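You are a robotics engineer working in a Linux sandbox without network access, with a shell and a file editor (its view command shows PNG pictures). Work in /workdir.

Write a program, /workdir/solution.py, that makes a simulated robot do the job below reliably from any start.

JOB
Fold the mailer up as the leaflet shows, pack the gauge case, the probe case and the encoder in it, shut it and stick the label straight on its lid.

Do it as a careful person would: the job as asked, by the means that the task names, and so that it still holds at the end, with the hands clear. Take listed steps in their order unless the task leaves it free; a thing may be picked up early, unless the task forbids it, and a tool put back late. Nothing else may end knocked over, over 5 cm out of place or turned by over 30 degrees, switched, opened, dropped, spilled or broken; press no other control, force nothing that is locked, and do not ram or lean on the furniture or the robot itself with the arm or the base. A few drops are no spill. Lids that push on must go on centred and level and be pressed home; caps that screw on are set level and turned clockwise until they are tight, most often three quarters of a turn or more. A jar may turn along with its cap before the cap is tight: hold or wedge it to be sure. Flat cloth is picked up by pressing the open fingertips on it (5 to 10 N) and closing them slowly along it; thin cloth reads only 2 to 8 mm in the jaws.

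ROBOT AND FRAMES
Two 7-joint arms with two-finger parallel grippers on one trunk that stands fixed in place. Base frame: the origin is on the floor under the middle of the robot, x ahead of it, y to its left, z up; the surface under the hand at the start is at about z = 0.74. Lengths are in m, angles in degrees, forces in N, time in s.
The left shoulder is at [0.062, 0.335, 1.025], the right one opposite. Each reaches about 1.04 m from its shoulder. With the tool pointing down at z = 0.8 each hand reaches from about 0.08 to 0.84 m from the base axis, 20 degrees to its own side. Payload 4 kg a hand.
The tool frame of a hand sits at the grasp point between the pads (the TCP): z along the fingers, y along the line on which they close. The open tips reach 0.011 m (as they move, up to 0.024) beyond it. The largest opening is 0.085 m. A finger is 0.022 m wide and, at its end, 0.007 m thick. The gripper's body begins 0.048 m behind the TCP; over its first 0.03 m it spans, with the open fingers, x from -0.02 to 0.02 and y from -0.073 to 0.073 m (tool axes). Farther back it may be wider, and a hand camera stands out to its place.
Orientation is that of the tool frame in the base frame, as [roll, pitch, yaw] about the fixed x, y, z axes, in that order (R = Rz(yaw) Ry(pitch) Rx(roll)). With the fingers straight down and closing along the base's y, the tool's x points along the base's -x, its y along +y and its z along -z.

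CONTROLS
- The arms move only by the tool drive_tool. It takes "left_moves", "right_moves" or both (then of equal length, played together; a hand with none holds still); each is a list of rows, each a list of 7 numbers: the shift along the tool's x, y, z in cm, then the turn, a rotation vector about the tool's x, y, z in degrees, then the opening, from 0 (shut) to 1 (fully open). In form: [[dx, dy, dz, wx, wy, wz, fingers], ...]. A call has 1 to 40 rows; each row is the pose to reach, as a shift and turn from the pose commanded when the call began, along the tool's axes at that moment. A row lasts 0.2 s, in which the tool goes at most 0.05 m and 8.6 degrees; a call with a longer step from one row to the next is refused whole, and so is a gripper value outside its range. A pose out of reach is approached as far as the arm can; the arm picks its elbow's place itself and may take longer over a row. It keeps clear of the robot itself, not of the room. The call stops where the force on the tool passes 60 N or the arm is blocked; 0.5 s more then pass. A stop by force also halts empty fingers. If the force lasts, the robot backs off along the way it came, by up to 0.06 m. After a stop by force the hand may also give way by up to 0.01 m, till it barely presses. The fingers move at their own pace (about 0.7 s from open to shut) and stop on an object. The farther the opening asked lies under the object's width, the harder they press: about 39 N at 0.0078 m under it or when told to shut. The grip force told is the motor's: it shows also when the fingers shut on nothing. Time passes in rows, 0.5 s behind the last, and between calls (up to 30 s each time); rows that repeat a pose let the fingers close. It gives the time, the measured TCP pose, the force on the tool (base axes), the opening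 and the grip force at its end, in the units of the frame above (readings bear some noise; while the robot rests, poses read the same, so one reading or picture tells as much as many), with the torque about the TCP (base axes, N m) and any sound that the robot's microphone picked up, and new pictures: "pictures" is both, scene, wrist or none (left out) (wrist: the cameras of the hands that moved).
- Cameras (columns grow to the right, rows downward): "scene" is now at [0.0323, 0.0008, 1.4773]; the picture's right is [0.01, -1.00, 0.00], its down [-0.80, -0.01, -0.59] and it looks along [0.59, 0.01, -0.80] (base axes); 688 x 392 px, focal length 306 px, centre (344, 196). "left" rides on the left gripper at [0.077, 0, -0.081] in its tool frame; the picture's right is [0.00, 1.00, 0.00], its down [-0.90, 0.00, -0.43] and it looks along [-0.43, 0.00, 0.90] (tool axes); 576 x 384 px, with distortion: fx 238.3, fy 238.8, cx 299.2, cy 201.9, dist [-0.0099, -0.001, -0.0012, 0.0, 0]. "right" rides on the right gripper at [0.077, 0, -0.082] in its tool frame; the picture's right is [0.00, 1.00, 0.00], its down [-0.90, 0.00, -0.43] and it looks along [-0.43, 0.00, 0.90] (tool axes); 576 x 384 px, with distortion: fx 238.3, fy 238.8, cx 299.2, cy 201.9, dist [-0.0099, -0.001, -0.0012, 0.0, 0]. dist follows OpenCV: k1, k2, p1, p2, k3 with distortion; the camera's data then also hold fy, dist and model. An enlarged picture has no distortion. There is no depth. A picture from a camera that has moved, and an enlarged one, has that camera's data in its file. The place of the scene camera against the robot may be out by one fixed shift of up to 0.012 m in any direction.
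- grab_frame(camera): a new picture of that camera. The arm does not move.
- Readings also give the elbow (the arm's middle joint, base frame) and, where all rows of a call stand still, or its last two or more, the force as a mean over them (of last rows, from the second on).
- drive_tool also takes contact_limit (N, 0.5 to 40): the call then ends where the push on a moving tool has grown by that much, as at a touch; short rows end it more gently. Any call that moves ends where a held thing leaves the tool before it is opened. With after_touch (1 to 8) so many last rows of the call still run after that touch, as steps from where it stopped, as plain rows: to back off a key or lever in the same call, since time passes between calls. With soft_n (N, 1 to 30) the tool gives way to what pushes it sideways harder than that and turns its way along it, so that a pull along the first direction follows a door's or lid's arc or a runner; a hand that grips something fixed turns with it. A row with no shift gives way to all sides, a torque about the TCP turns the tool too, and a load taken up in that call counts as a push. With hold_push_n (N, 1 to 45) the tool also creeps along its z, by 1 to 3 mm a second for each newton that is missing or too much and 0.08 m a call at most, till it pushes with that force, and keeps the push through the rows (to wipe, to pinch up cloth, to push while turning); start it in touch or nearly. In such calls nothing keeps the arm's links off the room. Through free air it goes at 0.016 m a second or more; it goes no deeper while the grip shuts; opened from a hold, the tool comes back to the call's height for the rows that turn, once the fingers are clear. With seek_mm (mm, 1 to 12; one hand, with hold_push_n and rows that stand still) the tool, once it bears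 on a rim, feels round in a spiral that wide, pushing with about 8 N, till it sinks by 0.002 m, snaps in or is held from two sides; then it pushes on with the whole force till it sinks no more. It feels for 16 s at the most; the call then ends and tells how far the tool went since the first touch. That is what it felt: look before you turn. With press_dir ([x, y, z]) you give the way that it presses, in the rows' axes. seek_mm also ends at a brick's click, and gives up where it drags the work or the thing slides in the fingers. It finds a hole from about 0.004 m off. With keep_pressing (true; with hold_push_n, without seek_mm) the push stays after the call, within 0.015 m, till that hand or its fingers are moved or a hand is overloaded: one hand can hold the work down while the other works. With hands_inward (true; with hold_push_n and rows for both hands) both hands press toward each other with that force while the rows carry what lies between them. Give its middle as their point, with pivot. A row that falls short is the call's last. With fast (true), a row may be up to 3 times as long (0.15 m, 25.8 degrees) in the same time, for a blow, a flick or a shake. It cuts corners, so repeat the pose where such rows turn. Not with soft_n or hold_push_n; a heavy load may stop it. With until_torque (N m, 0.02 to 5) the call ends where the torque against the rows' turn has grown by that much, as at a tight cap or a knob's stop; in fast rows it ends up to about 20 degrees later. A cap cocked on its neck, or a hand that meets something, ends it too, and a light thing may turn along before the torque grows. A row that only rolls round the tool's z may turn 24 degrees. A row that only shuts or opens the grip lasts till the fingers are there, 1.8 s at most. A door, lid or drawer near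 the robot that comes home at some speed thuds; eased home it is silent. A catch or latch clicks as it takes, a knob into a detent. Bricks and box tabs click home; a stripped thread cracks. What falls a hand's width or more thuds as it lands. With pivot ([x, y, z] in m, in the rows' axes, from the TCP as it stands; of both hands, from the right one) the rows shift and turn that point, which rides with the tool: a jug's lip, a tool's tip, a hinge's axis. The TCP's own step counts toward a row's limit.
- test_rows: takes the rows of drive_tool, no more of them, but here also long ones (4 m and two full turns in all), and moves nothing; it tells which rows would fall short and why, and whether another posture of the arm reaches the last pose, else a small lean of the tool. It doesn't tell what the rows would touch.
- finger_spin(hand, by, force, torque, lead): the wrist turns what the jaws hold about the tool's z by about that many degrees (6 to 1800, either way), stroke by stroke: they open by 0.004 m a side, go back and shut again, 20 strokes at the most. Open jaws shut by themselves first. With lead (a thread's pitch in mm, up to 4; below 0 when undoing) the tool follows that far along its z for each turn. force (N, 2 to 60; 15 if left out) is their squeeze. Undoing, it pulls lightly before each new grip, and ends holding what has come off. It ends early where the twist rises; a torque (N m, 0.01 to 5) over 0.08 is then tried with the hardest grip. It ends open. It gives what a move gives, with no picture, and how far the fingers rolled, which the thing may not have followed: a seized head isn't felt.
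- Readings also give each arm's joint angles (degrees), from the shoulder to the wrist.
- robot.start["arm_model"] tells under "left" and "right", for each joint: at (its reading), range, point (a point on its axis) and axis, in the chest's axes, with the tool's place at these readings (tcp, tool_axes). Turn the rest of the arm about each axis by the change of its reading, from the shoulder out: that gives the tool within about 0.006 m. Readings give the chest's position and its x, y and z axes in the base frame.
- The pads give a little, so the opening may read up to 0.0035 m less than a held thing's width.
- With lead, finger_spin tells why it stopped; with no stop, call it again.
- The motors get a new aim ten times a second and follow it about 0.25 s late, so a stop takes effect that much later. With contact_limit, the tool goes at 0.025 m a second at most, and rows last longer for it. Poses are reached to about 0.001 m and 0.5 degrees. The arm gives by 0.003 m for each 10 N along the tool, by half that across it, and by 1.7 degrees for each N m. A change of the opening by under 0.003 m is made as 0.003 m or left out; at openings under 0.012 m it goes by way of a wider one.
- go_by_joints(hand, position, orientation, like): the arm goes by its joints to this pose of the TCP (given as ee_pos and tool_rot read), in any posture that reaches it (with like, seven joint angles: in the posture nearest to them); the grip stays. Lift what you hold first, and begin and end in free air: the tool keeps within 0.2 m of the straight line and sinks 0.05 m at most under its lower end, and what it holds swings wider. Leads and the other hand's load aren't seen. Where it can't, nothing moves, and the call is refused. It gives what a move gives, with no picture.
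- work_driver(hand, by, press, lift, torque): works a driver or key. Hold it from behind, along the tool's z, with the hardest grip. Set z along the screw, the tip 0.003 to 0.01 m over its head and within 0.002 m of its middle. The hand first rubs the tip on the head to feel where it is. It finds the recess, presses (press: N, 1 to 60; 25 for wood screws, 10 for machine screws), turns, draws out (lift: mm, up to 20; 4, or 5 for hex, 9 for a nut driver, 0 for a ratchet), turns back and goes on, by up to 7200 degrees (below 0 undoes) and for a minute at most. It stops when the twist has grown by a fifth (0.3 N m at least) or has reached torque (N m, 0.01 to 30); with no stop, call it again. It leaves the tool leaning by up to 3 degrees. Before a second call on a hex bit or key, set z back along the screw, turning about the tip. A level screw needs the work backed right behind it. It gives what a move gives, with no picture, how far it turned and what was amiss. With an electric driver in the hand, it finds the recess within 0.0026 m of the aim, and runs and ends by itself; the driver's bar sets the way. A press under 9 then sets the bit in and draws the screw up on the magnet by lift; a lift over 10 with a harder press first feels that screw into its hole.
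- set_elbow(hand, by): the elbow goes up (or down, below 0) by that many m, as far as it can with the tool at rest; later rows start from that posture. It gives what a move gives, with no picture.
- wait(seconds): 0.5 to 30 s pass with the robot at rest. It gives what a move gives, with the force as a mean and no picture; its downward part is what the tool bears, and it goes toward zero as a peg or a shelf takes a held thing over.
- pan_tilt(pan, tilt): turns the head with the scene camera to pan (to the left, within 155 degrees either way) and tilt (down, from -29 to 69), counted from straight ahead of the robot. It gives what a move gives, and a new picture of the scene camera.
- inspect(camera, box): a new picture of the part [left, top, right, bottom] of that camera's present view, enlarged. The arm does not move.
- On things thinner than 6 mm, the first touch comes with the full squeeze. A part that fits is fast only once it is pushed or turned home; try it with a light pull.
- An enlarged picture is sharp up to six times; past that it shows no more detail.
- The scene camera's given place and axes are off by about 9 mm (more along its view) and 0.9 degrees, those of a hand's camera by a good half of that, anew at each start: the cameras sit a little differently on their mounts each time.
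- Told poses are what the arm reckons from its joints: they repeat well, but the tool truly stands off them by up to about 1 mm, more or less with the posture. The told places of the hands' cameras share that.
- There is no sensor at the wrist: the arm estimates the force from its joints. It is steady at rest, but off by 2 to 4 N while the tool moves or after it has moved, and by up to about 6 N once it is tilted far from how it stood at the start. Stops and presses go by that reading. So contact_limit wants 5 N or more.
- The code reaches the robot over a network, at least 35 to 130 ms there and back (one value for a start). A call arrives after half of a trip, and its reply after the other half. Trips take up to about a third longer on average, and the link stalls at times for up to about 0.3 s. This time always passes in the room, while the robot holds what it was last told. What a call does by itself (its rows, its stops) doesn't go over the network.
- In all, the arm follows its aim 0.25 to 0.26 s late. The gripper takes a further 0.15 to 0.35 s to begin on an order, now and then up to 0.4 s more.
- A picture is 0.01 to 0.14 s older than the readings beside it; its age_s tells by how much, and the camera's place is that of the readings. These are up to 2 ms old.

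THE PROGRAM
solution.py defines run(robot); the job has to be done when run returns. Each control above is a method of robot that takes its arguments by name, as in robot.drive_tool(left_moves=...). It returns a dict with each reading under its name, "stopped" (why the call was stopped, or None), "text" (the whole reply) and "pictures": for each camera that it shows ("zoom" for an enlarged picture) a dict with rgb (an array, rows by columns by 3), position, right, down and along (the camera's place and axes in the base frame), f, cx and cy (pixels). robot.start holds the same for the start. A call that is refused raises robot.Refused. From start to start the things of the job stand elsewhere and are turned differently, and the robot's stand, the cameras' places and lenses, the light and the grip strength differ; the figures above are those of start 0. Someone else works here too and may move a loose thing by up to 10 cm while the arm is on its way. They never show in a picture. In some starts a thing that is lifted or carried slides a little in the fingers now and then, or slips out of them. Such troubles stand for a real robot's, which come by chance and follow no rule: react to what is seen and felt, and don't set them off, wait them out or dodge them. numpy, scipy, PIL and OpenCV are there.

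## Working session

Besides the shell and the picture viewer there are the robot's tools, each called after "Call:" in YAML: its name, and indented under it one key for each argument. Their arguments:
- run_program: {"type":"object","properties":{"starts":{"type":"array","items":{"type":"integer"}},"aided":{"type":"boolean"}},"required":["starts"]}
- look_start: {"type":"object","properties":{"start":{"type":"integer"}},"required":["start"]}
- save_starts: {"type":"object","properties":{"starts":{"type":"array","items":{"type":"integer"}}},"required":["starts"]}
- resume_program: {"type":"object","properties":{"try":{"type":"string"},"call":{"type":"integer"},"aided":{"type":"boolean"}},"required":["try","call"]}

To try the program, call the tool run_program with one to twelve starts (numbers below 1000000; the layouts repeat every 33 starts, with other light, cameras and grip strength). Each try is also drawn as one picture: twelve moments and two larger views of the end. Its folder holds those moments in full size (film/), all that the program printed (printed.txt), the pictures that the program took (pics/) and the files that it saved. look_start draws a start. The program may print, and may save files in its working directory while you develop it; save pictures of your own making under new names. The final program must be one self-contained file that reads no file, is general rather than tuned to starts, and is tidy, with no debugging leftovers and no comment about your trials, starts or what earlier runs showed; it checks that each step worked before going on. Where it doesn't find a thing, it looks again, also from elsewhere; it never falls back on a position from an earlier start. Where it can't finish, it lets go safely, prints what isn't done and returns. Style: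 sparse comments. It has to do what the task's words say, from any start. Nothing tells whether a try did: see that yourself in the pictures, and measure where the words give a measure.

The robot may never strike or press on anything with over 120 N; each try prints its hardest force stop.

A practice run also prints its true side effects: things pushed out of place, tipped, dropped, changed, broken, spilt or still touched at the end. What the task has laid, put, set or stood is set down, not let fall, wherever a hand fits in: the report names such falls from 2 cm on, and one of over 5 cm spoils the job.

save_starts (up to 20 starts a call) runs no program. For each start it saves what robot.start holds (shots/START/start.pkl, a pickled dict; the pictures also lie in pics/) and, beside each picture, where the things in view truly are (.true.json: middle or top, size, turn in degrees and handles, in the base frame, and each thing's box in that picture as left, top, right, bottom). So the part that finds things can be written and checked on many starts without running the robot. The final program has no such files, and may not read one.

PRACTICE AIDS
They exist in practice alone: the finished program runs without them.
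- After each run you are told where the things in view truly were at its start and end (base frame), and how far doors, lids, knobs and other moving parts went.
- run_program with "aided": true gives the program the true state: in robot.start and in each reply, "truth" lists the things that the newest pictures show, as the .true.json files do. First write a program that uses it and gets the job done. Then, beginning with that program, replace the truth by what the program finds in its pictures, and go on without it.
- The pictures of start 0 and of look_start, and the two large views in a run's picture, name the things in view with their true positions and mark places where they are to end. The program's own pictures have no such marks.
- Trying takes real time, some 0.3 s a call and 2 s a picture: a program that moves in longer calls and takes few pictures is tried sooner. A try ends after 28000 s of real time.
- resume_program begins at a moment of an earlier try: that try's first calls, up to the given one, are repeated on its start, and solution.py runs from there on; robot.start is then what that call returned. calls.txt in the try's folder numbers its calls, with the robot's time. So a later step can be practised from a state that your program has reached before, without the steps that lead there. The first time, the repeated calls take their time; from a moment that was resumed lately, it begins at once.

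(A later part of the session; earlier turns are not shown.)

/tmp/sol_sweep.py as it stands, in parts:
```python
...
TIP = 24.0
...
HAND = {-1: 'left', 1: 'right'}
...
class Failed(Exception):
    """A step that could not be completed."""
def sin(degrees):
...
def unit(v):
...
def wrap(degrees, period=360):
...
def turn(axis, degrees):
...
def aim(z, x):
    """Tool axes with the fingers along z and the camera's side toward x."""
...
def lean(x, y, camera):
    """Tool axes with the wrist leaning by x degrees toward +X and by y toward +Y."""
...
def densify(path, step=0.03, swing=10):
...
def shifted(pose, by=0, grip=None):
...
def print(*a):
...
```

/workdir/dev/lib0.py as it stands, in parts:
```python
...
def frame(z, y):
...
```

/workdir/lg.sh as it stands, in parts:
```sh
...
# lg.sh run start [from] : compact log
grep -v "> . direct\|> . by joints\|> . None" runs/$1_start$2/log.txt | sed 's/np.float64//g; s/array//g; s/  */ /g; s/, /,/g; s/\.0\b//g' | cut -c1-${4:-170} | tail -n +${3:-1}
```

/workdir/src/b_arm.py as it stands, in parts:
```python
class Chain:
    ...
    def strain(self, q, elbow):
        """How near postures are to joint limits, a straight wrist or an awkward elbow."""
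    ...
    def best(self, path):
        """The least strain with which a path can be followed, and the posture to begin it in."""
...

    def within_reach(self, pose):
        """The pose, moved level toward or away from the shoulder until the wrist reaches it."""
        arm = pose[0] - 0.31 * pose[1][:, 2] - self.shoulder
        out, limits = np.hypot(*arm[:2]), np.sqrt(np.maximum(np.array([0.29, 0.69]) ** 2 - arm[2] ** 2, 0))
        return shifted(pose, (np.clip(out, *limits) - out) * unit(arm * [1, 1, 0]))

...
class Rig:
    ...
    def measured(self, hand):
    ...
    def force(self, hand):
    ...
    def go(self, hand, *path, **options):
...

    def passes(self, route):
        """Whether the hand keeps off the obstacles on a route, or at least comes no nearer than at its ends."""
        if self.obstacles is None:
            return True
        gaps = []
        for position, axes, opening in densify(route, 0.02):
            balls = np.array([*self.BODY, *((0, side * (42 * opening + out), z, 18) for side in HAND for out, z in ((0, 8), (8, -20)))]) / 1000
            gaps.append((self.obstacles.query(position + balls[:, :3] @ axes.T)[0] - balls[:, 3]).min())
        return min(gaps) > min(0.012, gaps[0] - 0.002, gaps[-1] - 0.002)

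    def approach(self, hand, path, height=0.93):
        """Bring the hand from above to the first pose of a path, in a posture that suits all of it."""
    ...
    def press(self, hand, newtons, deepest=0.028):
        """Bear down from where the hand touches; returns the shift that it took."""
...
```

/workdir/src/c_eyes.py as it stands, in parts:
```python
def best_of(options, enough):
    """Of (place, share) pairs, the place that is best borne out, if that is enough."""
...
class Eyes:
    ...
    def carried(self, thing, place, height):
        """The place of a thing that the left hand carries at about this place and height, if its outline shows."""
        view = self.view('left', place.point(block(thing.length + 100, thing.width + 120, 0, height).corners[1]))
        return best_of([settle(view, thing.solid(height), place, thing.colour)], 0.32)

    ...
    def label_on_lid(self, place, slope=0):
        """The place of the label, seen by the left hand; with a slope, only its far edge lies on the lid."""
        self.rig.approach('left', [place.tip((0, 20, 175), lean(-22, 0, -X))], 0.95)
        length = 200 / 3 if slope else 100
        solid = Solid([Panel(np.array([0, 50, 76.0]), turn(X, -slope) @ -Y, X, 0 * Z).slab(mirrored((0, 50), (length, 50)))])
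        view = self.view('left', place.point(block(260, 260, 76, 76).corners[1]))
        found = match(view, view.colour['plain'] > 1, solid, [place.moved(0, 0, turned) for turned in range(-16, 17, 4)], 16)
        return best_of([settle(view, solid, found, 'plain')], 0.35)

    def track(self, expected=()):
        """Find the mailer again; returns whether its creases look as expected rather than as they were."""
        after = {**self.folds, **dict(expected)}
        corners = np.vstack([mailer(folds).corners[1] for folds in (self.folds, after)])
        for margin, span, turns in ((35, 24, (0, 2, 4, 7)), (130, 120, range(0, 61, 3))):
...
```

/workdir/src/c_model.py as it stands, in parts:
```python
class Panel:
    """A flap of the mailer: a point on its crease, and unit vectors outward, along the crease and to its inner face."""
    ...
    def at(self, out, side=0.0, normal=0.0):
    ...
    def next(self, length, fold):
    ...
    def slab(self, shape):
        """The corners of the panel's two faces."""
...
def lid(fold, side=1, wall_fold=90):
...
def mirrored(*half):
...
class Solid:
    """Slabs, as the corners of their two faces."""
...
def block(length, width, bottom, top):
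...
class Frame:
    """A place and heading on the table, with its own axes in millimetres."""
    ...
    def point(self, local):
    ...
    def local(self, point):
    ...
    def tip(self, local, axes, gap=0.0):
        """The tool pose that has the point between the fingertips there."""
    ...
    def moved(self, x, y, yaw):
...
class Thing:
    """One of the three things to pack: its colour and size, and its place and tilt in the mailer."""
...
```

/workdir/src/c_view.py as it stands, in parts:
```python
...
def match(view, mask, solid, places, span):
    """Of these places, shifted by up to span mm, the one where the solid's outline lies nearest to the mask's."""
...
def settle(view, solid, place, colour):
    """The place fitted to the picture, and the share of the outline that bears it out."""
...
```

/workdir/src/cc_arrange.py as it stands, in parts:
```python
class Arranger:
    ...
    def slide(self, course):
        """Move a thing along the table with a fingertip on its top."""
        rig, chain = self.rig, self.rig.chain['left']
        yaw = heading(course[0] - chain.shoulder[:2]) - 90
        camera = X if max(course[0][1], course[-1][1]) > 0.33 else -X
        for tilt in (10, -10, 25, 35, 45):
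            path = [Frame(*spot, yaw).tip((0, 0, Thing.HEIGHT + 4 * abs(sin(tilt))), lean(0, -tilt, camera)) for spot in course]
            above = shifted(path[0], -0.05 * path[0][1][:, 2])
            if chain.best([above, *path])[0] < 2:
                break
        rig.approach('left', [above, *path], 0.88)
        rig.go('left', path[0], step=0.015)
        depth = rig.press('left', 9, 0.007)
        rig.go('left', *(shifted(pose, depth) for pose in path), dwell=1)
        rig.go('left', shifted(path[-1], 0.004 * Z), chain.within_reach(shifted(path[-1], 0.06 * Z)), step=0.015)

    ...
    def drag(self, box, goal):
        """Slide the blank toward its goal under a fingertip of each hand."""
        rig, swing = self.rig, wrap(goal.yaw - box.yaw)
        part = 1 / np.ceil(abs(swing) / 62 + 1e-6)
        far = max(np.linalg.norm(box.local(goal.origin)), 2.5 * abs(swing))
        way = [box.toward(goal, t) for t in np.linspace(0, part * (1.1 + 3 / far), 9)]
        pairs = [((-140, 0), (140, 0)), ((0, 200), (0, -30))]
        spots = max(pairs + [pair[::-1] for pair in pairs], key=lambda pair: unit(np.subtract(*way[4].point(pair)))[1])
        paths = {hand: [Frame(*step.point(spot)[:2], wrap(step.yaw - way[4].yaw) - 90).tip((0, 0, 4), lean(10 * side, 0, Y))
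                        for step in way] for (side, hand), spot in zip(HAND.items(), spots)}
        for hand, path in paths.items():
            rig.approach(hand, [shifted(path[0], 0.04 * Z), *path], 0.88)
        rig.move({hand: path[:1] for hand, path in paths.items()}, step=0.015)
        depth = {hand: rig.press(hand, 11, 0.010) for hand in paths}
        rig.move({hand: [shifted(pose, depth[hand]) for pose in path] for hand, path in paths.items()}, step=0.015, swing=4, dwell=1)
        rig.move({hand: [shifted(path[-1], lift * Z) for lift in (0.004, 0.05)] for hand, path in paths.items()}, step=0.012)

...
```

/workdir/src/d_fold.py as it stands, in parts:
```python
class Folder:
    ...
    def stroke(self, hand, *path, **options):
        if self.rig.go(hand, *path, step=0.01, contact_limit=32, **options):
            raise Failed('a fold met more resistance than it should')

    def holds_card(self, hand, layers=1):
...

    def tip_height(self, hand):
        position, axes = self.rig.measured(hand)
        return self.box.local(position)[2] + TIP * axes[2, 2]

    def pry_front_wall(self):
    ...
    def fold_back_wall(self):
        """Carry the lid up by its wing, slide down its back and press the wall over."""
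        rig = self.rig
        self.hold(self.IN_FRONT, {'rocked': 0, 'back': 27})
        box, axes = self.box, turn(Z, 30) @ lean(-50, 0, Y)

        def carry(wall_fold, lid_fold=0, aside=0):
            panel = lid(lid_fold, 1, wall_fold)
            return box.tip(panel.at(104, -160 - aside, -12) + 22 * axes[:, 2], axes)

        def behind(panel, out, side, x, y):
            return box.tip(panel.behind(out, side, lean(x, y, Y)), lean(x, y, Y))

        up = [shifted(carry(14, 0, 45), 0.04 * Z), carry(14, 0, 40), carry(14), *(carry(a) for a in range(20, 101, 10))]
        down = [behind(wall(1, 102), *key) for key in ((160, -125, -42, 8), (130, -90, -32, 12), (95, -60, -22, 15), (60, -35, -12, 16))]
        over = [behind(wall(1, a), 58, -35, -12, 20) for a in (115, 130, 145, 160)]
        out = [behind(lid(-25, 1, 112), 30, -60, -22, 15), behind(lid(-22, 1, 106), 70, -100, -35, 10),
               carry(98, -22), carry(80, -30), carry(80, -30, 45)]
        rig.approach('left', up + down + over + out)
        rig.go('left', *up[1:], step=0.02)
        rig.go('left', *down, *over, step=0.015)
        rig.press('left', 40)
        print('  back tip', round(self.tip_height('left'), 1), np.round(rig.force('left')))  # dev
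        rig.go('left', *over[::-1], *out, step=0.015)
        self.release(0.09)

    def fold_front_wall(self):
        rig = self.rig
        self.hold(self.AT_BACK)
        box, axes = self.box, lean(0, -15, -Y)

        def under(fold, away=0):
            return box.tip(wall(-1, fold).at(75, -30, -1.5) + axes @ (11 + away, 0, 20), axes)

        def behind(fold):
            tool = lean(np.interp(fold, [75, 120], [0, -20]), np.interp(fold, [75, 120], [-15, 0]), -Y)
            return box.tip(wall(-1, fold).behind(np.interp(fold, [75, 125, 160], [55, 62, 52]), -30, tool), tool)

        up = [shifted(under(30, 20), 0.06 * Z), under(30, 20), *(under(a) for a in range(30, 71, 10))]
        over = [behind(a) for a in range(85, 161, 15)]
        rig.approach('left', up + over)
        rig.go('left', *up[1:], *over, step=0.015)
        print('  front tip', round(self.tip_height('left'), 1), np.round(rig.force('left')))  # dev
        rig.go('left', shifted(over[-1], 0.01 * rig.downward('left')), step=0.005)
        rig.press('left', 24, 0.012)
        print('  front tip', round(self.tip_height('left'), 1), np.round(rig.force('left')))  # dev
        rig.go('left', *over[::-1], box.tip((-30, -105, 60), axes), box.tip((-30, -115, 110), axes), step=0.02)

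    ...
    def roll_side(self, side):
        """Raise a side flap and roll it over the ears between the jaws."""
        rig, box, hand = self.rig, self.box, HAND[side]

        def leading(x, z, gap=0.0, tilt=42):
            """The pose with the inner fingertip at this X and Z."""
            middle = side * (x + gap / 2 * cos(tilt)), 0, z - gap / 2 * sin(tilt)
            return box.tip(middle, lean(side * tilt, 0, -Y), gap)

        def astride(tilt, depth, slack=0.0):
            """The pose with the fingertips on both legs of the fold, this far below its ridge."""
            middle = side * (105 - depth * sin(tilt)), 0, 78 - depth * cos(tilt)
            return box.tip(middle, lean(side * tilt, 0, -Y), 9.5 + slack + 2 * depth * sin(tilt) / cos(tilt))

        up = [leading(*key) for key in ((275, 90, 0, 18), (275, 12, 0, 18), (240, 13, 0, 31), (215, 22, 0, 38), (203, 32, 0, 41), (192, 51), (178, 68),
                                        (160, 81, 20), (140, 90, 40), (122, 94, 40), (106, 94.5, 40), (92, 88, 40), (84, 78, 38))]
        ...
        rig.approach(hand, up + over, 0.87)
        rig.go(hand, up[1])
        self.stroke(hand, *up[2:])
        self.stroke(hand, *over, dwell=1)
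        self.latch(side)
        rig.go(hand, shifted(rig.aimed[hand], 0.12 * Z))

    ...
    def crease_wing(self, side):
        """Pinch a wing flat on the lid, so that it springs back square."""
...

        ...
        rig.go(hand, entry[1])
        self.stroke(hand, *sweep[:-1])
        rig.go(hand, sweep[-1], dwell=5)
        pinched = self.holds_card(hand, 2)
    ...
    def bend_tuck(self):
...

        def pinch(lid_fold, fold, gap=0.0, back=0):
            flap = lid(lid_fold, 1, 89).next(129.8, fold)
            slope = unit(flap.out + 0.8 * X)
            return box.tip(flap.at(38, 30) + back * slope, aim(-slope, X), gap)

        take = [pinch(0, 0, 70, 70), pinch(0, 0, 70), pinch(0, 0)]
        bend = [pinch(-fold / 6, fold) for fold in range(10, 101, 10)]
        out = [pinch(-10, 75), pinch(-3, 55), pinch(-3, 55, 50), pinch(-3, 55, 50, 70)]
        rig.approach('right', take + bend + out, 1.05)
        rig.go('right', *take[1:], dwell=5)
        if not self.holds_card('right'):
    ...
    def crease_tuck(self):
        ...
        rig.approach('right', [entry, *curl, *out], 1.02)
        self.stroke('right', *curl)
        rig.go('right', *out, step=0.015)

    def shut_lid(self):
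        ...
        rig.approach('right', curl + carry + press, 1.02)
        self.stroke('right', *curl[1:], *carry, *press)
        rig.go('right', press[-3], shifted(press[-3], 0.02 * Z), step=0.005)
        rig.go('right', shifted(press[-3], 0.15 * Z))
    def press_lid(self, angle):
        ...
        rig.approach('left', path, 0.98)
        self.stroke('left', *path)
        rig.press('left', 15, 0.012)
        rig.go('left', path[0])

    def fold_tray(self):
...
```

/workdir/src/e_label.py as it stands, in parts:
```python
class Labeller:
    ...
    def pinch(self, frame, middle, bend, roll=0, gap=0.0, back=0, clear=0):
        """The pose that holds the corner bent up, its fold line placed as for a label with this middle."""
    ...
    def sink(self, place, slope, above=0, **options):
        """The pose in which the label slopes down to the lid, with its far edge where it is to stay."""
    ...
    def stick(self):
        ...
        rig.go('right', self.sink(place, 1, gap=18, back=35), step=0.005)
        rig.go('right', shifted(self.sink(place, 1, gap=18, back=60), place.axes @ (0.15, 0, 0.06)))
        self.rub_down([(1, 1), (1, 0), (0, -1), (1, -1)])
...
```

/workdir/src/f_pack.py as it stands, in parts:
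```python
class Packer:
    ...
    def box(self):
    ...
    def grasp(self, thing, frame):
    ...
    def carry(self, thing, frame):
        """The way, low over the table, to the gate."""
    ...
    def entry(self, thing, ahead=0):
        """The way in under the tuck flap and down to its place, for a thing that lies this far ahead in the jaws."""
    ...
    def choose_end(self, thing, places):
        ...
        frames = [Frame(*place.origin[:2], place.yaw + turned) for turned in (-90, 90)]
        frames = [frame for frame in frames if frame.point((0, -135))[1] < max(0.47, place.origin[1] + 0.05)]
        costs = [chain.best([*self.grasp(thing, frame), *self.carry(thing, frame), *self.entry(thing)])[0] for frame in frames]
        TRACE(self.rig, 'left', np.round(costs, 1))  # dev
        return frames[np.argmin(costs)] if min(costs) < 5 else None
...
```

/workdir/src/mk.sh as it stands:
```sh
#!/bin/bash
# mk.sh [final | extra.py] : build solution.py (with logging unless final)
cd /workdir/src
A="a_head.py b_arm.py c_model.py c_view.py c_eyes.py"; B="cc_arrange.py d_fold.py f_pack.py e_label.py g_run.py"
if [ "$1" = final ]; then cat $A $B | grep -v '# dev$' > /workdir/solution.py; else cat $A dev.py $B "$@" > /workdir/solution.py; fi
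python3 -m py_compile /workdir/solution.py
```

```bash
cd /workdir; cat sweep.py; cat dry.py; nproc
```

```text
"""Dry runs on random layouts: planning failures, strain, collisions with feeder / things / wall."""
import sys,time,builtins,traceback; sys.path.insert(0,'/workdir')
import dry; from dry import *
import cv2; cv2.setNumThreads(1)
F=S.Frame; W={}
def layout(seed):
    g=np.random.default_rng(seed); u=g.uniform
    while True:
        e=u(.30,.46); lab=F(e+u(.12,.42),u(-.5,-.22),u(-128,-50)); box=F(e+u(.1,.25),u(-.15,.21),u(-140,-60) if u()<.85 else u(-180,60))
        if lab.origin[0]>.79 or not(.6<np.hypot(*lab.origin[:2])<.86 and -47<S.heading(lab.origin)<-15): continue
        A=S.Arranger(None,None); m=A.cover([box.point(p*1.03) for p in S.BLANK.outlines()]); P=box.point(S.BLANK.corners[1])
        if P[:,0].min()<e-.06 or P[:,0].max()>e+.56 or (m&A.cover([lab.point(A.FEEDER)])).any(): continue
        T={}
        for t in S.THINGS:
            for _ in range(50):
                f=F(e+u(.05,.51),u(.08,.56),u(-180,180)); c=A.cover([t.outline(f,12)])
                if f.origin[0]<.89 and np.hypot(*f.origin[:2])<.97 and not (c&m).any(): T[t]=f; m=m|c; break
        if len(T)==3: return dict(e=e,lab=lab,box=box,T=T,g=g,packed=0,notes=[],worst={})
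E_=S.Eyes
def init(s,rig): s.rig=rig; s.box=None; s.folds={}; s.edge=W['e']; s.errors={}
E_.__init__=init; E_.view=lambda s,*a:None; S.CHECK=lambda *a:None
E_.reconcile=lambda s,v:1; E_.search=lambda s,*a:W['e']
E_.blank=lambda s,*a:s.note(W['box'],{}); E_.label=lambda s:W['lab']
def closely(s): s.hover('right',W['lab'].origin,180); return W['lab']
E_.label_closely=closely; E_.label_at=lambda s,p:False
E_.things=lambda s,ts:{t:W['T'][t] for t in ts}
def track(s,ex=()):
    W['box']=W['box'].moved(*W['g'].normal(0,[1,1,.4])); s.note(W['box'],{**s.folds,**dict(ex)}); return True
E_.track=track; E_.carried=lambda *a:None; E_.contents=lambda s:20*W['packed']
def la(s): s.rig.approach('left',[s.box.tip((-107,0,208),S.lean(-35,0,-S.X))],.98); return 90
def lo(s,p,slope=0): s.rig.approach('left',[p.tip((0,20,175),S.lean(-22,0,-S.X))],.95); return p
E_.lid_angle=la; E_.label_on_lid=lo
def after(cls,name,fn):
    o=getattr(cls,name)
    def w(s,*a): r=o(s,*a); fn(s,*a); return r
    setattr(cls,name,w)
def slid(s,c):
    t=min(W['T'],key=lambda t:np.linalg.norm(W['T'][t].origin[:2]-c[0])); W['T'][t]=F(*(c[-1]+W['g'].normal(0,.003,2)),W['T'][t].yaw+W['g'].normal(0,4)); W['slides']=W.get('slides',0)+1
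def dragged(s,b,g): W['box']=b.toward(g,1/np.ceil(abs(S.wrap(g.yaw-b.yaw))/62+1e-6)).moved(*W['g'].normal(0,[2.5,2.5,1]))
def stowed(s,t,a): W['packed']+=1; del W['T'][t]
after(S.Arranger,'slide',slid); after(S.Arranger,'drag',dragged); after(S.Packer,'stow',stowed)
S.Rig.press=lambda s,h,n,deepest=0:np.zeros(3); S.Rig.force=lambda s,h:np.array([0,0,28.]); S.Folder.holds_card=lambda *a:True; S.Folder.latch=lambda *a:None; S.Packer.held=lambda *a:True
S.Folder.tip_height=lambda *a:20
for n in('look','lab','zoom','qs','FAILED','inframe','tof','box_from_truth'): setattr(S,n,lambda *a,**k:None)
S.LAST['r']=None
def pr(*a):
    if a and str(a[0]).startswith('Stopped'): W['notes'].append(a[0])
S.print=pr
def failed(rig,eyes,e): W['notes'].append(str([f.name for f in traceback.extract_tb(e.__traceback__)][1:]))
S.FAILED=failed
def tr(rig,h,what,pose=None):
    if isinstance(what,tuple): W['grip']=tuple(float(x) for x in what)
S.TRACE=tr
SKIP=('w','drive','call','move','go','travel','approach','grip','stroke','<genexpr>','note','hover','step')
def note(k,v):
    f=sys._getframe(1)
    while f.f_code.co_name in SKIP: f=f.f_back
    k=f.f_code.co_name+':'+k; W['worst'][k]=max(W['worst'].get(k,0),v)
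def drive(s,**k):
    for h in s.ch:
        p0,R0=s.p[h]
        for r in k.get(h+'_moves') or []:
            s.p[h]=p,R=(p0+R0@np.array(r[:3])/100,R0@Rotation.from_rotvec(r[3:6],degrees=True).as_matrix()); ch=s.ch[h]
            s.q[h],miss,el=ch.solve(s.q[h],s.p[h],3); q=s.q[h][0]; room=np.degrees(np.minimum(q-ch.limits[:,0],ch.limits[:,1]-q))
            if miss[0]>.003: note(h[0]+'miss',1000*miss[0])
            if room.min()<2: note(h[0]+'limit%d'%(room.argmin()+1),2-room.min())
            P=p+cloud(r[6]*85)@R.T/1000
            if h=='left' and max(P[:,1].max(),el[0,1]+.05)>max(.54,W['ymax']+.08): note('wall'+('E' if el[0,1]+.05>P[:,1].max() else 'H'),1000*(max(P[:,1].max(),el[0,1]+.05)-.54))
            Q=W['lab'].local(P); d=np.minimum.reduce([64-abs(Q[:,0]),Q[:,1]+31,95-Q[:,1],75-Q[:,2]]).max()
            if d>0: note('feeder',d)
            for t,f in W['T'].items():
                Q=f.local(P); d=np.minimum.reduce([t.length/2+2-abs(Q[:,0]),t.width/2+2-abs(Q[:,1]),19-Q[:,2]]).max()
                if d>0: note('thing',d)
        if k.get(h+'_moves'): s.st[h+'_finger_gap']=r[6]*.085; s.t+=.2*len(k[h+'_moves'])+.6
    return s.rep()
Fake.drive_tool=drive; Fake.set_elbow=lambda s,**k:s.rep()
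for seed in eval(sys.argv[1]):
    W.clear(); W.update(layout(seed)); W['ymax']=max(f.origin[1] for f in W['T'].values()); t=time.time(); r=Fake(seed%20); l=W['lab']; b=W['box']
    try: S.run(r)
    except Exception: W['notes'].append(traceback.format_exc()[-400:])
    bad={k:round(float(v)) for k,v in W['worst'].items() if not k.startswith(('slide:thing','take:thing','stow:thing','peel:feeder')) and not('limit' in k and v<2.5)}
    builtins.print(seed,'e%.2f lab %.2f %.2f %d yaw %d'%(W['e'],*l.origin[:2],l.yaw,b.yaw),'box %.2f %.2f'%tuple(W['box'].origin[:2]),'s%d'%W.get('slides',0),W.get('grip',[''])[0],'cpu%d'%(time.time()-t),bad or '',*W['notes'],flush=True)
"""Dry run: fake robot with ideal tracking, to check reach/strain without the simulator."""
import traceback,sys,pickle,numpy as np,importlib.util
from scipy.spatial.transform import Rotation
spec=importlib.util.spec_from_file_location('s',__import__('os').environ.get('SOL','/workdir/solution.py')); S=importlib.util.module_from_spec(spec); spec.loader.exec_module(S)
class Fake:
    class Refused(Exception): pass
    def __init__(s,n=9):
        s.start=pickle.load(open(f'/workdir/shots/{n}/start.pkl','rb')); s.st=dict(s.start); s.ch={h:S.Chain(s.start,h) for h in('left','right')}; s.t=0; s.worst=0
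        s.q={h:np.radians([s.start[h+'_joint angles']]) for h in s.ch}
        s.p={h:(np.array(s.start[h+'_ee_pos']),Rotation.from_euler('xyz',s.start[h+'_tool_rot'],degrees=True).as_matrix()) for h in s.ch}
    def rep(s):
        for h in s.ch:
            s.st[h+'_ee_pos']=s.p[h][0].tolist(); s.st[h+'_tool_rot']=Rotation.from_matrix(s.p[h][1]).as_euler('xyz',degrees=True).tolist(); s.st[h+'_joint angles']=np.degrees(s.q[h][0]).tolist()
        s.st.update(time=s.t,stopped=None,text=''); return dict(s.st)
    def drive_tool(s,**k):
        n=0
        for h in s.ch:
            rows=k.get(h+'_moves')
            if not rows: continue
            p0,R0=s.p[h]; n=len(rows)
            for r in rows:
                s.p[h]=(p0+R0@np.array(r[:3])/100,R0@Rotation.from_rotvec(r[3:6],degrees=True).as_matrix())
                s.q[h],miss,el=s.ch[h].solve(s.q[h],s.p[h],3); c=s.ch[h].strain(s.q[h],el)[0]
                if c>4 or miss[0]>.003: print(f'      ! {h} strain {c:.1f} miss {miss[0]:.3f}',np.round(s.p[h][0],3),np.round(np.degrees(s.q[h][0])))
            s.st[h+'_finger_gap']=rows[-1][6]*.085
        s.t+=n*.2+.6; return s.rep()
    def go_by_joints(s,hand,position,orientation,like):
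        s.q[hand]=np.radians([like]); s.p[hand]=(np.array(position),Rotation.from_euler('xyz',orientation,degrees=True).as_matrix()); s.t+=10; return s.rep()
def setup(x=.531,y=.016,yaw=-89,n=9):
    S.look=lambda *a,**k:{}; S.ang=S.peek=S.lab=S.zoom=lambda *a,**k:{}; S.qs=lambda *a:None; S.Folder.relocate=lambda s:None
    S.Rig.press=lambda s,h,n,deepest=0:np.zeros(3)
    r=Fake(n); rig=S.Rig(r); return r,rig,S.Folder(rig,None,S.Frame(x,y,yaw))
def cloud(gap):
    """gripper corner points in tool frame, mm"""
    g=gap/2; t=S.tip_reach(gap); P=[]
    def ring(x0,x1,y,d): P.extend((x,s*yy,24-d) for x in np.linspace(x0,x1,5) for s in(-1,1) for yy in (y,y/2))
    ring(-11,11,g+6.5,24-t); ring(-11,11,g+12,31-t); ring(-11,11,g+12,55-t); ring(-18,18,g+33,75-t); ring(-20,20,62+gap/12,90); ring(-20,20,50,110)
    for d in(110,125,141): ring(65,97,13,d); ring(-55,0,25,d)
    for d in(165,193): ring(-45,77,48,d)
    for d in range(130,340,30): P.extend((46*np.cos(a),46*np.sin(a),24-d) for a in np.arange(0,6.3,.5))
    return np.array(P)
LOG=[]
_d=Fake.drive_tool
def logged(s,**k):
    for h in s.ch:
        p0,R0=s.p[h]
        for r in k.get(h+'_moves') or []: LOG.append((h+':'+next((f.name for f in traceback.extract_stack()[::-1] if f.name not in('logged','call','move','go','travel','approach','grip','stroke','<genexpr>')),''),p0+R0@np.array(r[:3])/100,R0@Rotation.from_rotvec(r[3:6],degrees=True).as_matrix(),r[6]*85))
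    return _d(s,**k)
Fake.drive_tool=logged
2
```

```bash
cd /workdir; cat > /tmp/e1.py <<'EOF'
import sys; sys.path.insert(0,'/tmp'); from sub import sub
sub('c_eyes.py',"place, thing.colour)], 0.32)","place, thing.colour)], 0.5)")
sub('b_arm.py',"""    def within_reach(self, pose):""",'''    def easiest(self, paths):
        """The first of these paths that can be followed with ease, or else the one with the least strain."""
        return min(paths, key=lambda path: max(self.best(path)[0], 2))

    def within_reach(self, pose):''')
sub('b_arm.py','''    def passes(self, route):
        """Whether the hand keeps off the obstacles on a route, or at least comes no nearer than at its ends."""
        if self.obstacles is None:
            return True
        gaps = []
        for position, axes, opening in densify(route, 0.02):
            balls = np.array([*self.BODY, *((0, side * (42 * opening + out), z, 18) for side in HAND for out, z in ((0, 8), (8, -20)))]) / 1000
            gaps.append((self.obstacles.query(position + balls[:, :3] @ axes.T)[0] - balls[:, 3]).min())
        return min(gaps) > min(0.012, gaps[0] - 0.002, gaps[-1] - 0.002)
''','''    def balls(self, route):
        """The middles and radii of the hand's balls, all along a route."""
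        for position, axes, opening in densify(route, 0.02):
            fingers = [(0, side * (42 * opening + out), z, 18) for side in HAND for out, z in ((0, 8), (8, -20))]
            balls = np.array(self.BODY + fingers) / 1000
            yield position + balls[:, :3] @ axes.T, balls[:, 3]

    def passes(self, route):
        """Whether the hand keeps off the obstacles on a route, or at least comes no nearer than at its ends."""
        if self.obstacles is None:
            return True
        gaps = [(self.obstacles.query(middles)[0] - radii).min() for middles, radii in self.balls(route)]
        return min(gaps) > min(0.012, gaps[0] - 0.002, gaps[-1] - 0.002)

    def leftmost(self, route):
        return max((middles[:, 1] + radii).max() for middles, radii in self.balls(route))
''')
sub('cc_arrange.py','''        for tilt in (10, -10, 25, 35, 45):
            path = [Frame(*spot, yaw).tip((0, 0, Thing.HEIGHT + 4 * abs(sin(tilt))), lean(0, -tilt, camera)) for spot in course]
            above = shifted(path[0], -0.05 * path[0][1][:, 2])
            if chain.best([above, *path])[0] < 2:
                break
''','''
        def leaning(tilt):
            path = [Frame(*spot, yaw).tip((0, 0, Thing.HEIGHT + 4 * abs(sin(tilt))), lean(0, -tilt, camera)) for spot in course]
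            return [shifted(path[0], -0.05 * path[0][1][:, 2]), *path]

        above, *path = chain.easiest(map(leaning, (10, -10, 25, 35, 45)))
''')
sub('cc_arrange.py','''        paths = {hand: [Frame(*step.point(spot)[:2], wrap(step.yaw - way[4].yaw) - 90).tip((0, 0, 4), lean(10 * side, 0, Y))
                        for step in way] for (side, hand), spot in zip(HAND.items(), spots)}
        for hand, path in paths.items():
            rig.approach(hand, [shifted(path[0], 0.04 * Z), *path], 0.88)
''','''        paths = {}
        for (side, hand), spot in zip(HAND.items(), spots):
            frames = [Frame(*step.point(spot)[:2], wrap(step.yaw - way[4].yaw) - 90) for step in way]
            leaning = [[frame.tip((0, 0, 4 + 11 * sin(tilt)), lean(10 * side, -tilt, Y)) for frame in frames] for tilt in (0, 15, 30, 40)]
            above, *paths[hand] = rig.chain[hand].easiest([shifted(path[0], 0.05 * Z), *path] for path in leaning)
            rig.approach(hand, [above, *paths[hand]], 0.88)
''')
sub('f_pack.py','''        frames = [frame for frame in frames if frame.point((0, -135))[1] < max(0.47, place.origin[1] + 0.05)]
        costs = [chain.best([*self.grasp(thing, frame), *self.carry(thing, frame), *self.entry(thing)])[0] for frame in frames]
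''','''        paths = [[*self.grasp(thing, frame), *self.carry(thing, frame), *self.entry(thing)] for frame in frames]
        costs = [chain.best(path)[0] if self.rig.leftmost(path) < max(0.50, place.origin[1] + 0.085) else np.inf for path in paths]
''')
sub('e_label.py',"""        rig.go('right', shifted(self.sink(place, 1, gap=18, back=60), place.axes @ (0.15, 0, 0.06)))""",
"""        rig.go('right', rig.chain['right'].within_reach(shifted(self.sink(place, 1, gap=18, back=60), place.axes @ (0.15, 0, 0.06))))""")
sub('d_fold.py','''        def pinch(lid_fold, fold, gap=0.0, back=0):
            flap = lid(lid_fold, 1, 89).next(129.8, fold)
            slope = unit(flap.out + 0.8 * X)
            return box.tip(flap.at(38, 30) + back * slope, aim(-slope, X), gap)

        take = [pinch(0, 0, 70, 70), pinch(0, 0, 70), pinch(0, 0)]
        bend = [pinch(-fold / 6, fold) for fold in range(10, 101, 10)]
        out = [pinch(-10, 75), pinch(-3, 55), pinch(-3, 55, 50), pinch(-3, 55, 50, 70)]
        rig.approach('right', take + bend + out, 1.05)
''','''        def pinch(slant, aside, lid_fold, fold, gap=0.0, back=0):
            flap = lid(lid_fold, 1, 89).next(129.8, fold)
            slope = unit(flap.out + slant * X)
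            return box.tip(flap.at(38, aside) + back * slope, aim(-slope, X), gap)

        keys = [(0, 0, 70, 70), (0, 0, 70), (0, 0), *((-fold / 6, fold) for fold in range(10, 101, 10)),
                (-10, 75), (-3, 55), (-3, 55, 50), (-3, 55, 50, 70)]
        path = rig.chain['right'].easiest([pinch(*hold, *key) for key in keys] for hold in ((0.8, 30), (1.3, 52), (2, 66)))
        take, bend, out = path[:3], path[3:-4], path[-4:]
        rig.approach('right', path, 1.05)
''')
sub('d_fold.py','''        if self.rig.go(hand, *path, step=0.01, contact_limit=32, **options):
            raise Failed('a fold met more resistance than it should')
''','''        """Follow a path; where it meets more resistance than a fold offers, go back along it and return False."""
        rig, keys = self.rig, [self.rig.aimed[hand], *path]
        if not rig.go(hand, *path, step=0.01, contact_limit=32, **options):
            return True
        reached = np.argmin([np.linalg.norm(key[0] - rig.aimed[hand][0]) for key in keys])
        rig.go(hand, *keys[reached::-1], step=0.015)
        return False
''')
sub('d_fold.py','''        self.stroke(hand, *up[2:])
        self.stroke(hand, *over, dwell=1)
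''','''        if not (self.stroke(hand, *up[2:]) and self.stroke(hand, *over, dwell=1)):
            return False
''')
sub('d_fold.py','''        self.stroke(hand, *sweep[:-1])
''','''        if not self.stroke(hand, *sweep[:-1]):
            return False
''')
sub('d_fold.py','''        self.stroke('right', *curl)
''','''        if not self.stroke('right', *curl):
            return False
''')
sub('d_fold.py','''        self.stroke('right', *curl[1:], *carry, *press)
''','''        if not self.stroke('right', *curl[1:], *carry, *press):
            return False
''')
sub('d_fold.py','''        self.stroke('left', *path)
        rig.press('left', 15, 0.012)
        rig.go('left', path[0])
''','''        if self.stroke('left', *path):
            rig.press('left', 15, 0.012)
            rig.go('left', path[0])
''')
sub('d_fold.py','''    def tip_height(self, hand):
        position, axes = self.rig.measured(hand)
        return self.box.local(position)[2] + TIP * axes[2, 2]
''','''    def press_over(self, newtons, deepest):
        """Press a wall down with the left fingertips, harder if it isn't yet so low that it will spring back upright."""
        for more in (0, 10):
            self.rig.press('left', newtons + more, deepest)
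            position, axes = self.rig.measured('left')
            print('  wall tip', round(self.box.local(position)[2] + TIP * axes[2, 2], 1), np.round(self.rig.force('left')))  # dev
            if self.box.local(position)[2] + TIP * axes[2, 2] < 27:
                break
''')
sub('d_fold.py','''        rig.press('left', 40)
        print('  back tip', round(self.tip_height('left'), 1), np.round(rig.force('left')))  # dev
''','''        self.press_over(40, 0.028)
''')
sub('d_fold.py','''        print('  front tip', round(self.tip_height('left'), 1), np.round(rig.force('left')))  # dev
''','',0)
sub('d_fold.py',"rig.press('left', 24, 0.012)","self.press_over(24, 0.012)")
sub('c_eyes.py','''        self.rig.approach('left', [place.tip((0, 20, 175), lean(-22, 0, -X))], 0.95)
        length = 200 / 3 if slope else 100
        solid = Solid([Panel(np.array([0, 50, 76.0]), turn(X, -slope) @ -Y, X, 0 * Z).slab(mirrored((0, 50), (length, 50)))])
        view = self.view('left', place.point(block(260, 260, 76, 76).corners[1]))
        found = match(view, view.colour['plain'] > 1, solid, [place.moved(0, 0, turned) for turned in range(-16, 17, 4)], 16)
        return best_of([settle(view, solid, found, 'plain')], 0.35)
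''','''        length = 200 / 3 if slope else 100
        solid = Solid([Panel(np.array([0, 50, 76.0]), turn(X, -slope) @ -Y, X, 0 * Z).slab(mirrored((0, 50), (length, 50)))])
        for viewpoint in ((0, 20, 175), (-25, 35, 195)):
            self.rig.approach('left', [place.tip(viewpoint, lean(-22, 0, -X))], 0.95)
            view = self.view('left', place.point(block(260, 260, 76, 76).corners[1]))
            rough = match(view, view.colour['plain'] > 1, solid, [place.moved(0, 0, turned) for turned in range(-16, 17, 4)], 16)
            if found := best_of([settle(view, solid, rough, 'plain')], 0.35):
                return found
        return None
''')
EOF
python3 /tmp/e1.py && src/mk.sh && sed -i 's/^S.Folder.tip_height=.*/S.Folder.press_over=lambda *a:None/' sweep.py && export OMP_NUM_THREADS=1 && (python3 sweep.py "[15,57,5,6]" & python3 sweep.py "[2,16,1,3]"; wait); grep -h "sloping\|stuck" runs/06[56]_start*/log.txt | sed 's/np.float64//g' | cut -c1-150
```

```text
2 e0.34 lab 0.55 -0.27 -120 yaw -135 box 0.39 0.08 s8  cpu10 {'fold_ear:wallE': 60} ['pack'] Stopped: the gauge case could not be packed. Not done: pack the three things, shut the lid, stick the label on.
15 e0.45 lab 0.67 -0.45 -87 yaw -135 box 0.51 0.04 s2 1.0 cpu14 {'stand_clear:llimit7': 24}
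16 e0.32 lab 0.56 -0.28 -95 yaw -81 box 0.38 0.07 s1  cpu4 {'fold_front_wall:lmiss': 25} ['fold_tray', 'step', 'fold_ear', 'approach'] Stopped: the left arm cannot reach its work. Not done: fold the mailer, pack the three things, shut the lid, stick the label on.
57 e0.46 lab 0.72 -0.44 -76 yaw -38 box 0.51 0.03 s1 1.8 cpu13 
1 e0.32 lab 0.56 -0.44 -107 yaw -61 box 0.45 0.05 s2 1.8 cpu13 
3 e0.42 lab 0.57 -0.39 -87 yaw -63 box 0.49 0.04 s0 1.2 cpu12 
5 e0.37 lab 0.73 -0.43 -103 yaw -121 box 0.49 0.03 s0 0.1 cpu14 {'stand_clear:llimit5': 8, 'take:llimit5': 8}
6 e0.42 lab 0.68 -0.50 -73 yaw -119 box 0.50 0.02 s1 2.2 cpu13 {'take:wallH': 102}
  sloping [-2.3, 2.9, -0.3] [0.63] ([-0.2, 4.8, 99.0], (-0.1), 19)
  sloping [-0.4, 0.2, 0.3] [0.6] ([1.8, 1.9, 99.0], (0.9), 19)
  stuck [0.9, 1.5, -0.6] [1.0] ([1.8, 0.8, 76.0], (-0.1), 2)
  sloping [-3.0, 4.6, -0.0] [0.62] ([-1.7, 3.4, 98.0], (1.5), 18)
  sloping [-0.2, 0.1, -0.1] [0.65] ([1.5, -0.4, 99.0], (1.5), 18)
  stuck [1.5, -0.8, -0.9] [0.93] ([1.0, -4.4, 76.0], (0.5), 2)
  sloping [0.1, 1.7, -0.5] [0.66] ([1.3, 3.9, 100.0], (-0.2), 20)
  stuck [1.6, 1.7, -1.2] [1.0] ([2.4, 1.7, 76.0], (-0.6), 2)
  sloping [-0.2, 1.8, -0.1] [0.61] ([0.3, 1.3, 98.0], (1.4), 18)
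  stuck [0.5, 4.1, -0.3] [1.0] ([-0.2, 1.6, 76.0], (0.7), 2)
  sloping [-2.1, 2.3, 0.3] [0.62] ([-1.4, 3.6, 99.0], (1.3), 18)
  sloping [0.5, 0.4, -0.1] [0.6] ([1.6, 1.5, 99.0], (0.3), 18)
  stuck [1.7, -0.8, -0.6] [0.99] ([1.5, -1.7, 76.0], (0.3), 2)
  sloping [-1.0, 0.1, -0.1] [0.68] ([0.5, 1.8, 99.0], (0.9), 20)
  stuck [-0.2, 1.9, -0.7] [0.99] ([0.4, 1.0, 76.0], (0.1), 2)
  sloping [0.6, -0.5, -0.1] [0.66] ([0.7, 1.5, 100.0], (0.7), 19)
  stuck [2.6, 2.0, -0.6] [1.0] ([2.1, 1.9, 76.0], (-0.5), 2)
  sloping [-1.2, 2.0, 0.1] [0.67] ([-1.5, 4.0, 99.0], (0.9), 19)
  stuck [0.2, 3.1, -0.4] [1.0] ([-1.0, 3.4, 76.0], (-0.4), 2)
  sloping [-2.7, 1.7, -0.4] [0.64] ([0.5, 2.7, 99.0], (0.8), 18)
  sloping [0.3, -0.2, 0.1] [0.67] ([3.5, 0.7, 98.0], (0.8), 18)
  stuck [1.7, 0.3, -0.0] [1.0] ([4.0, -1.2, 76.0], (1.3), 2)
```

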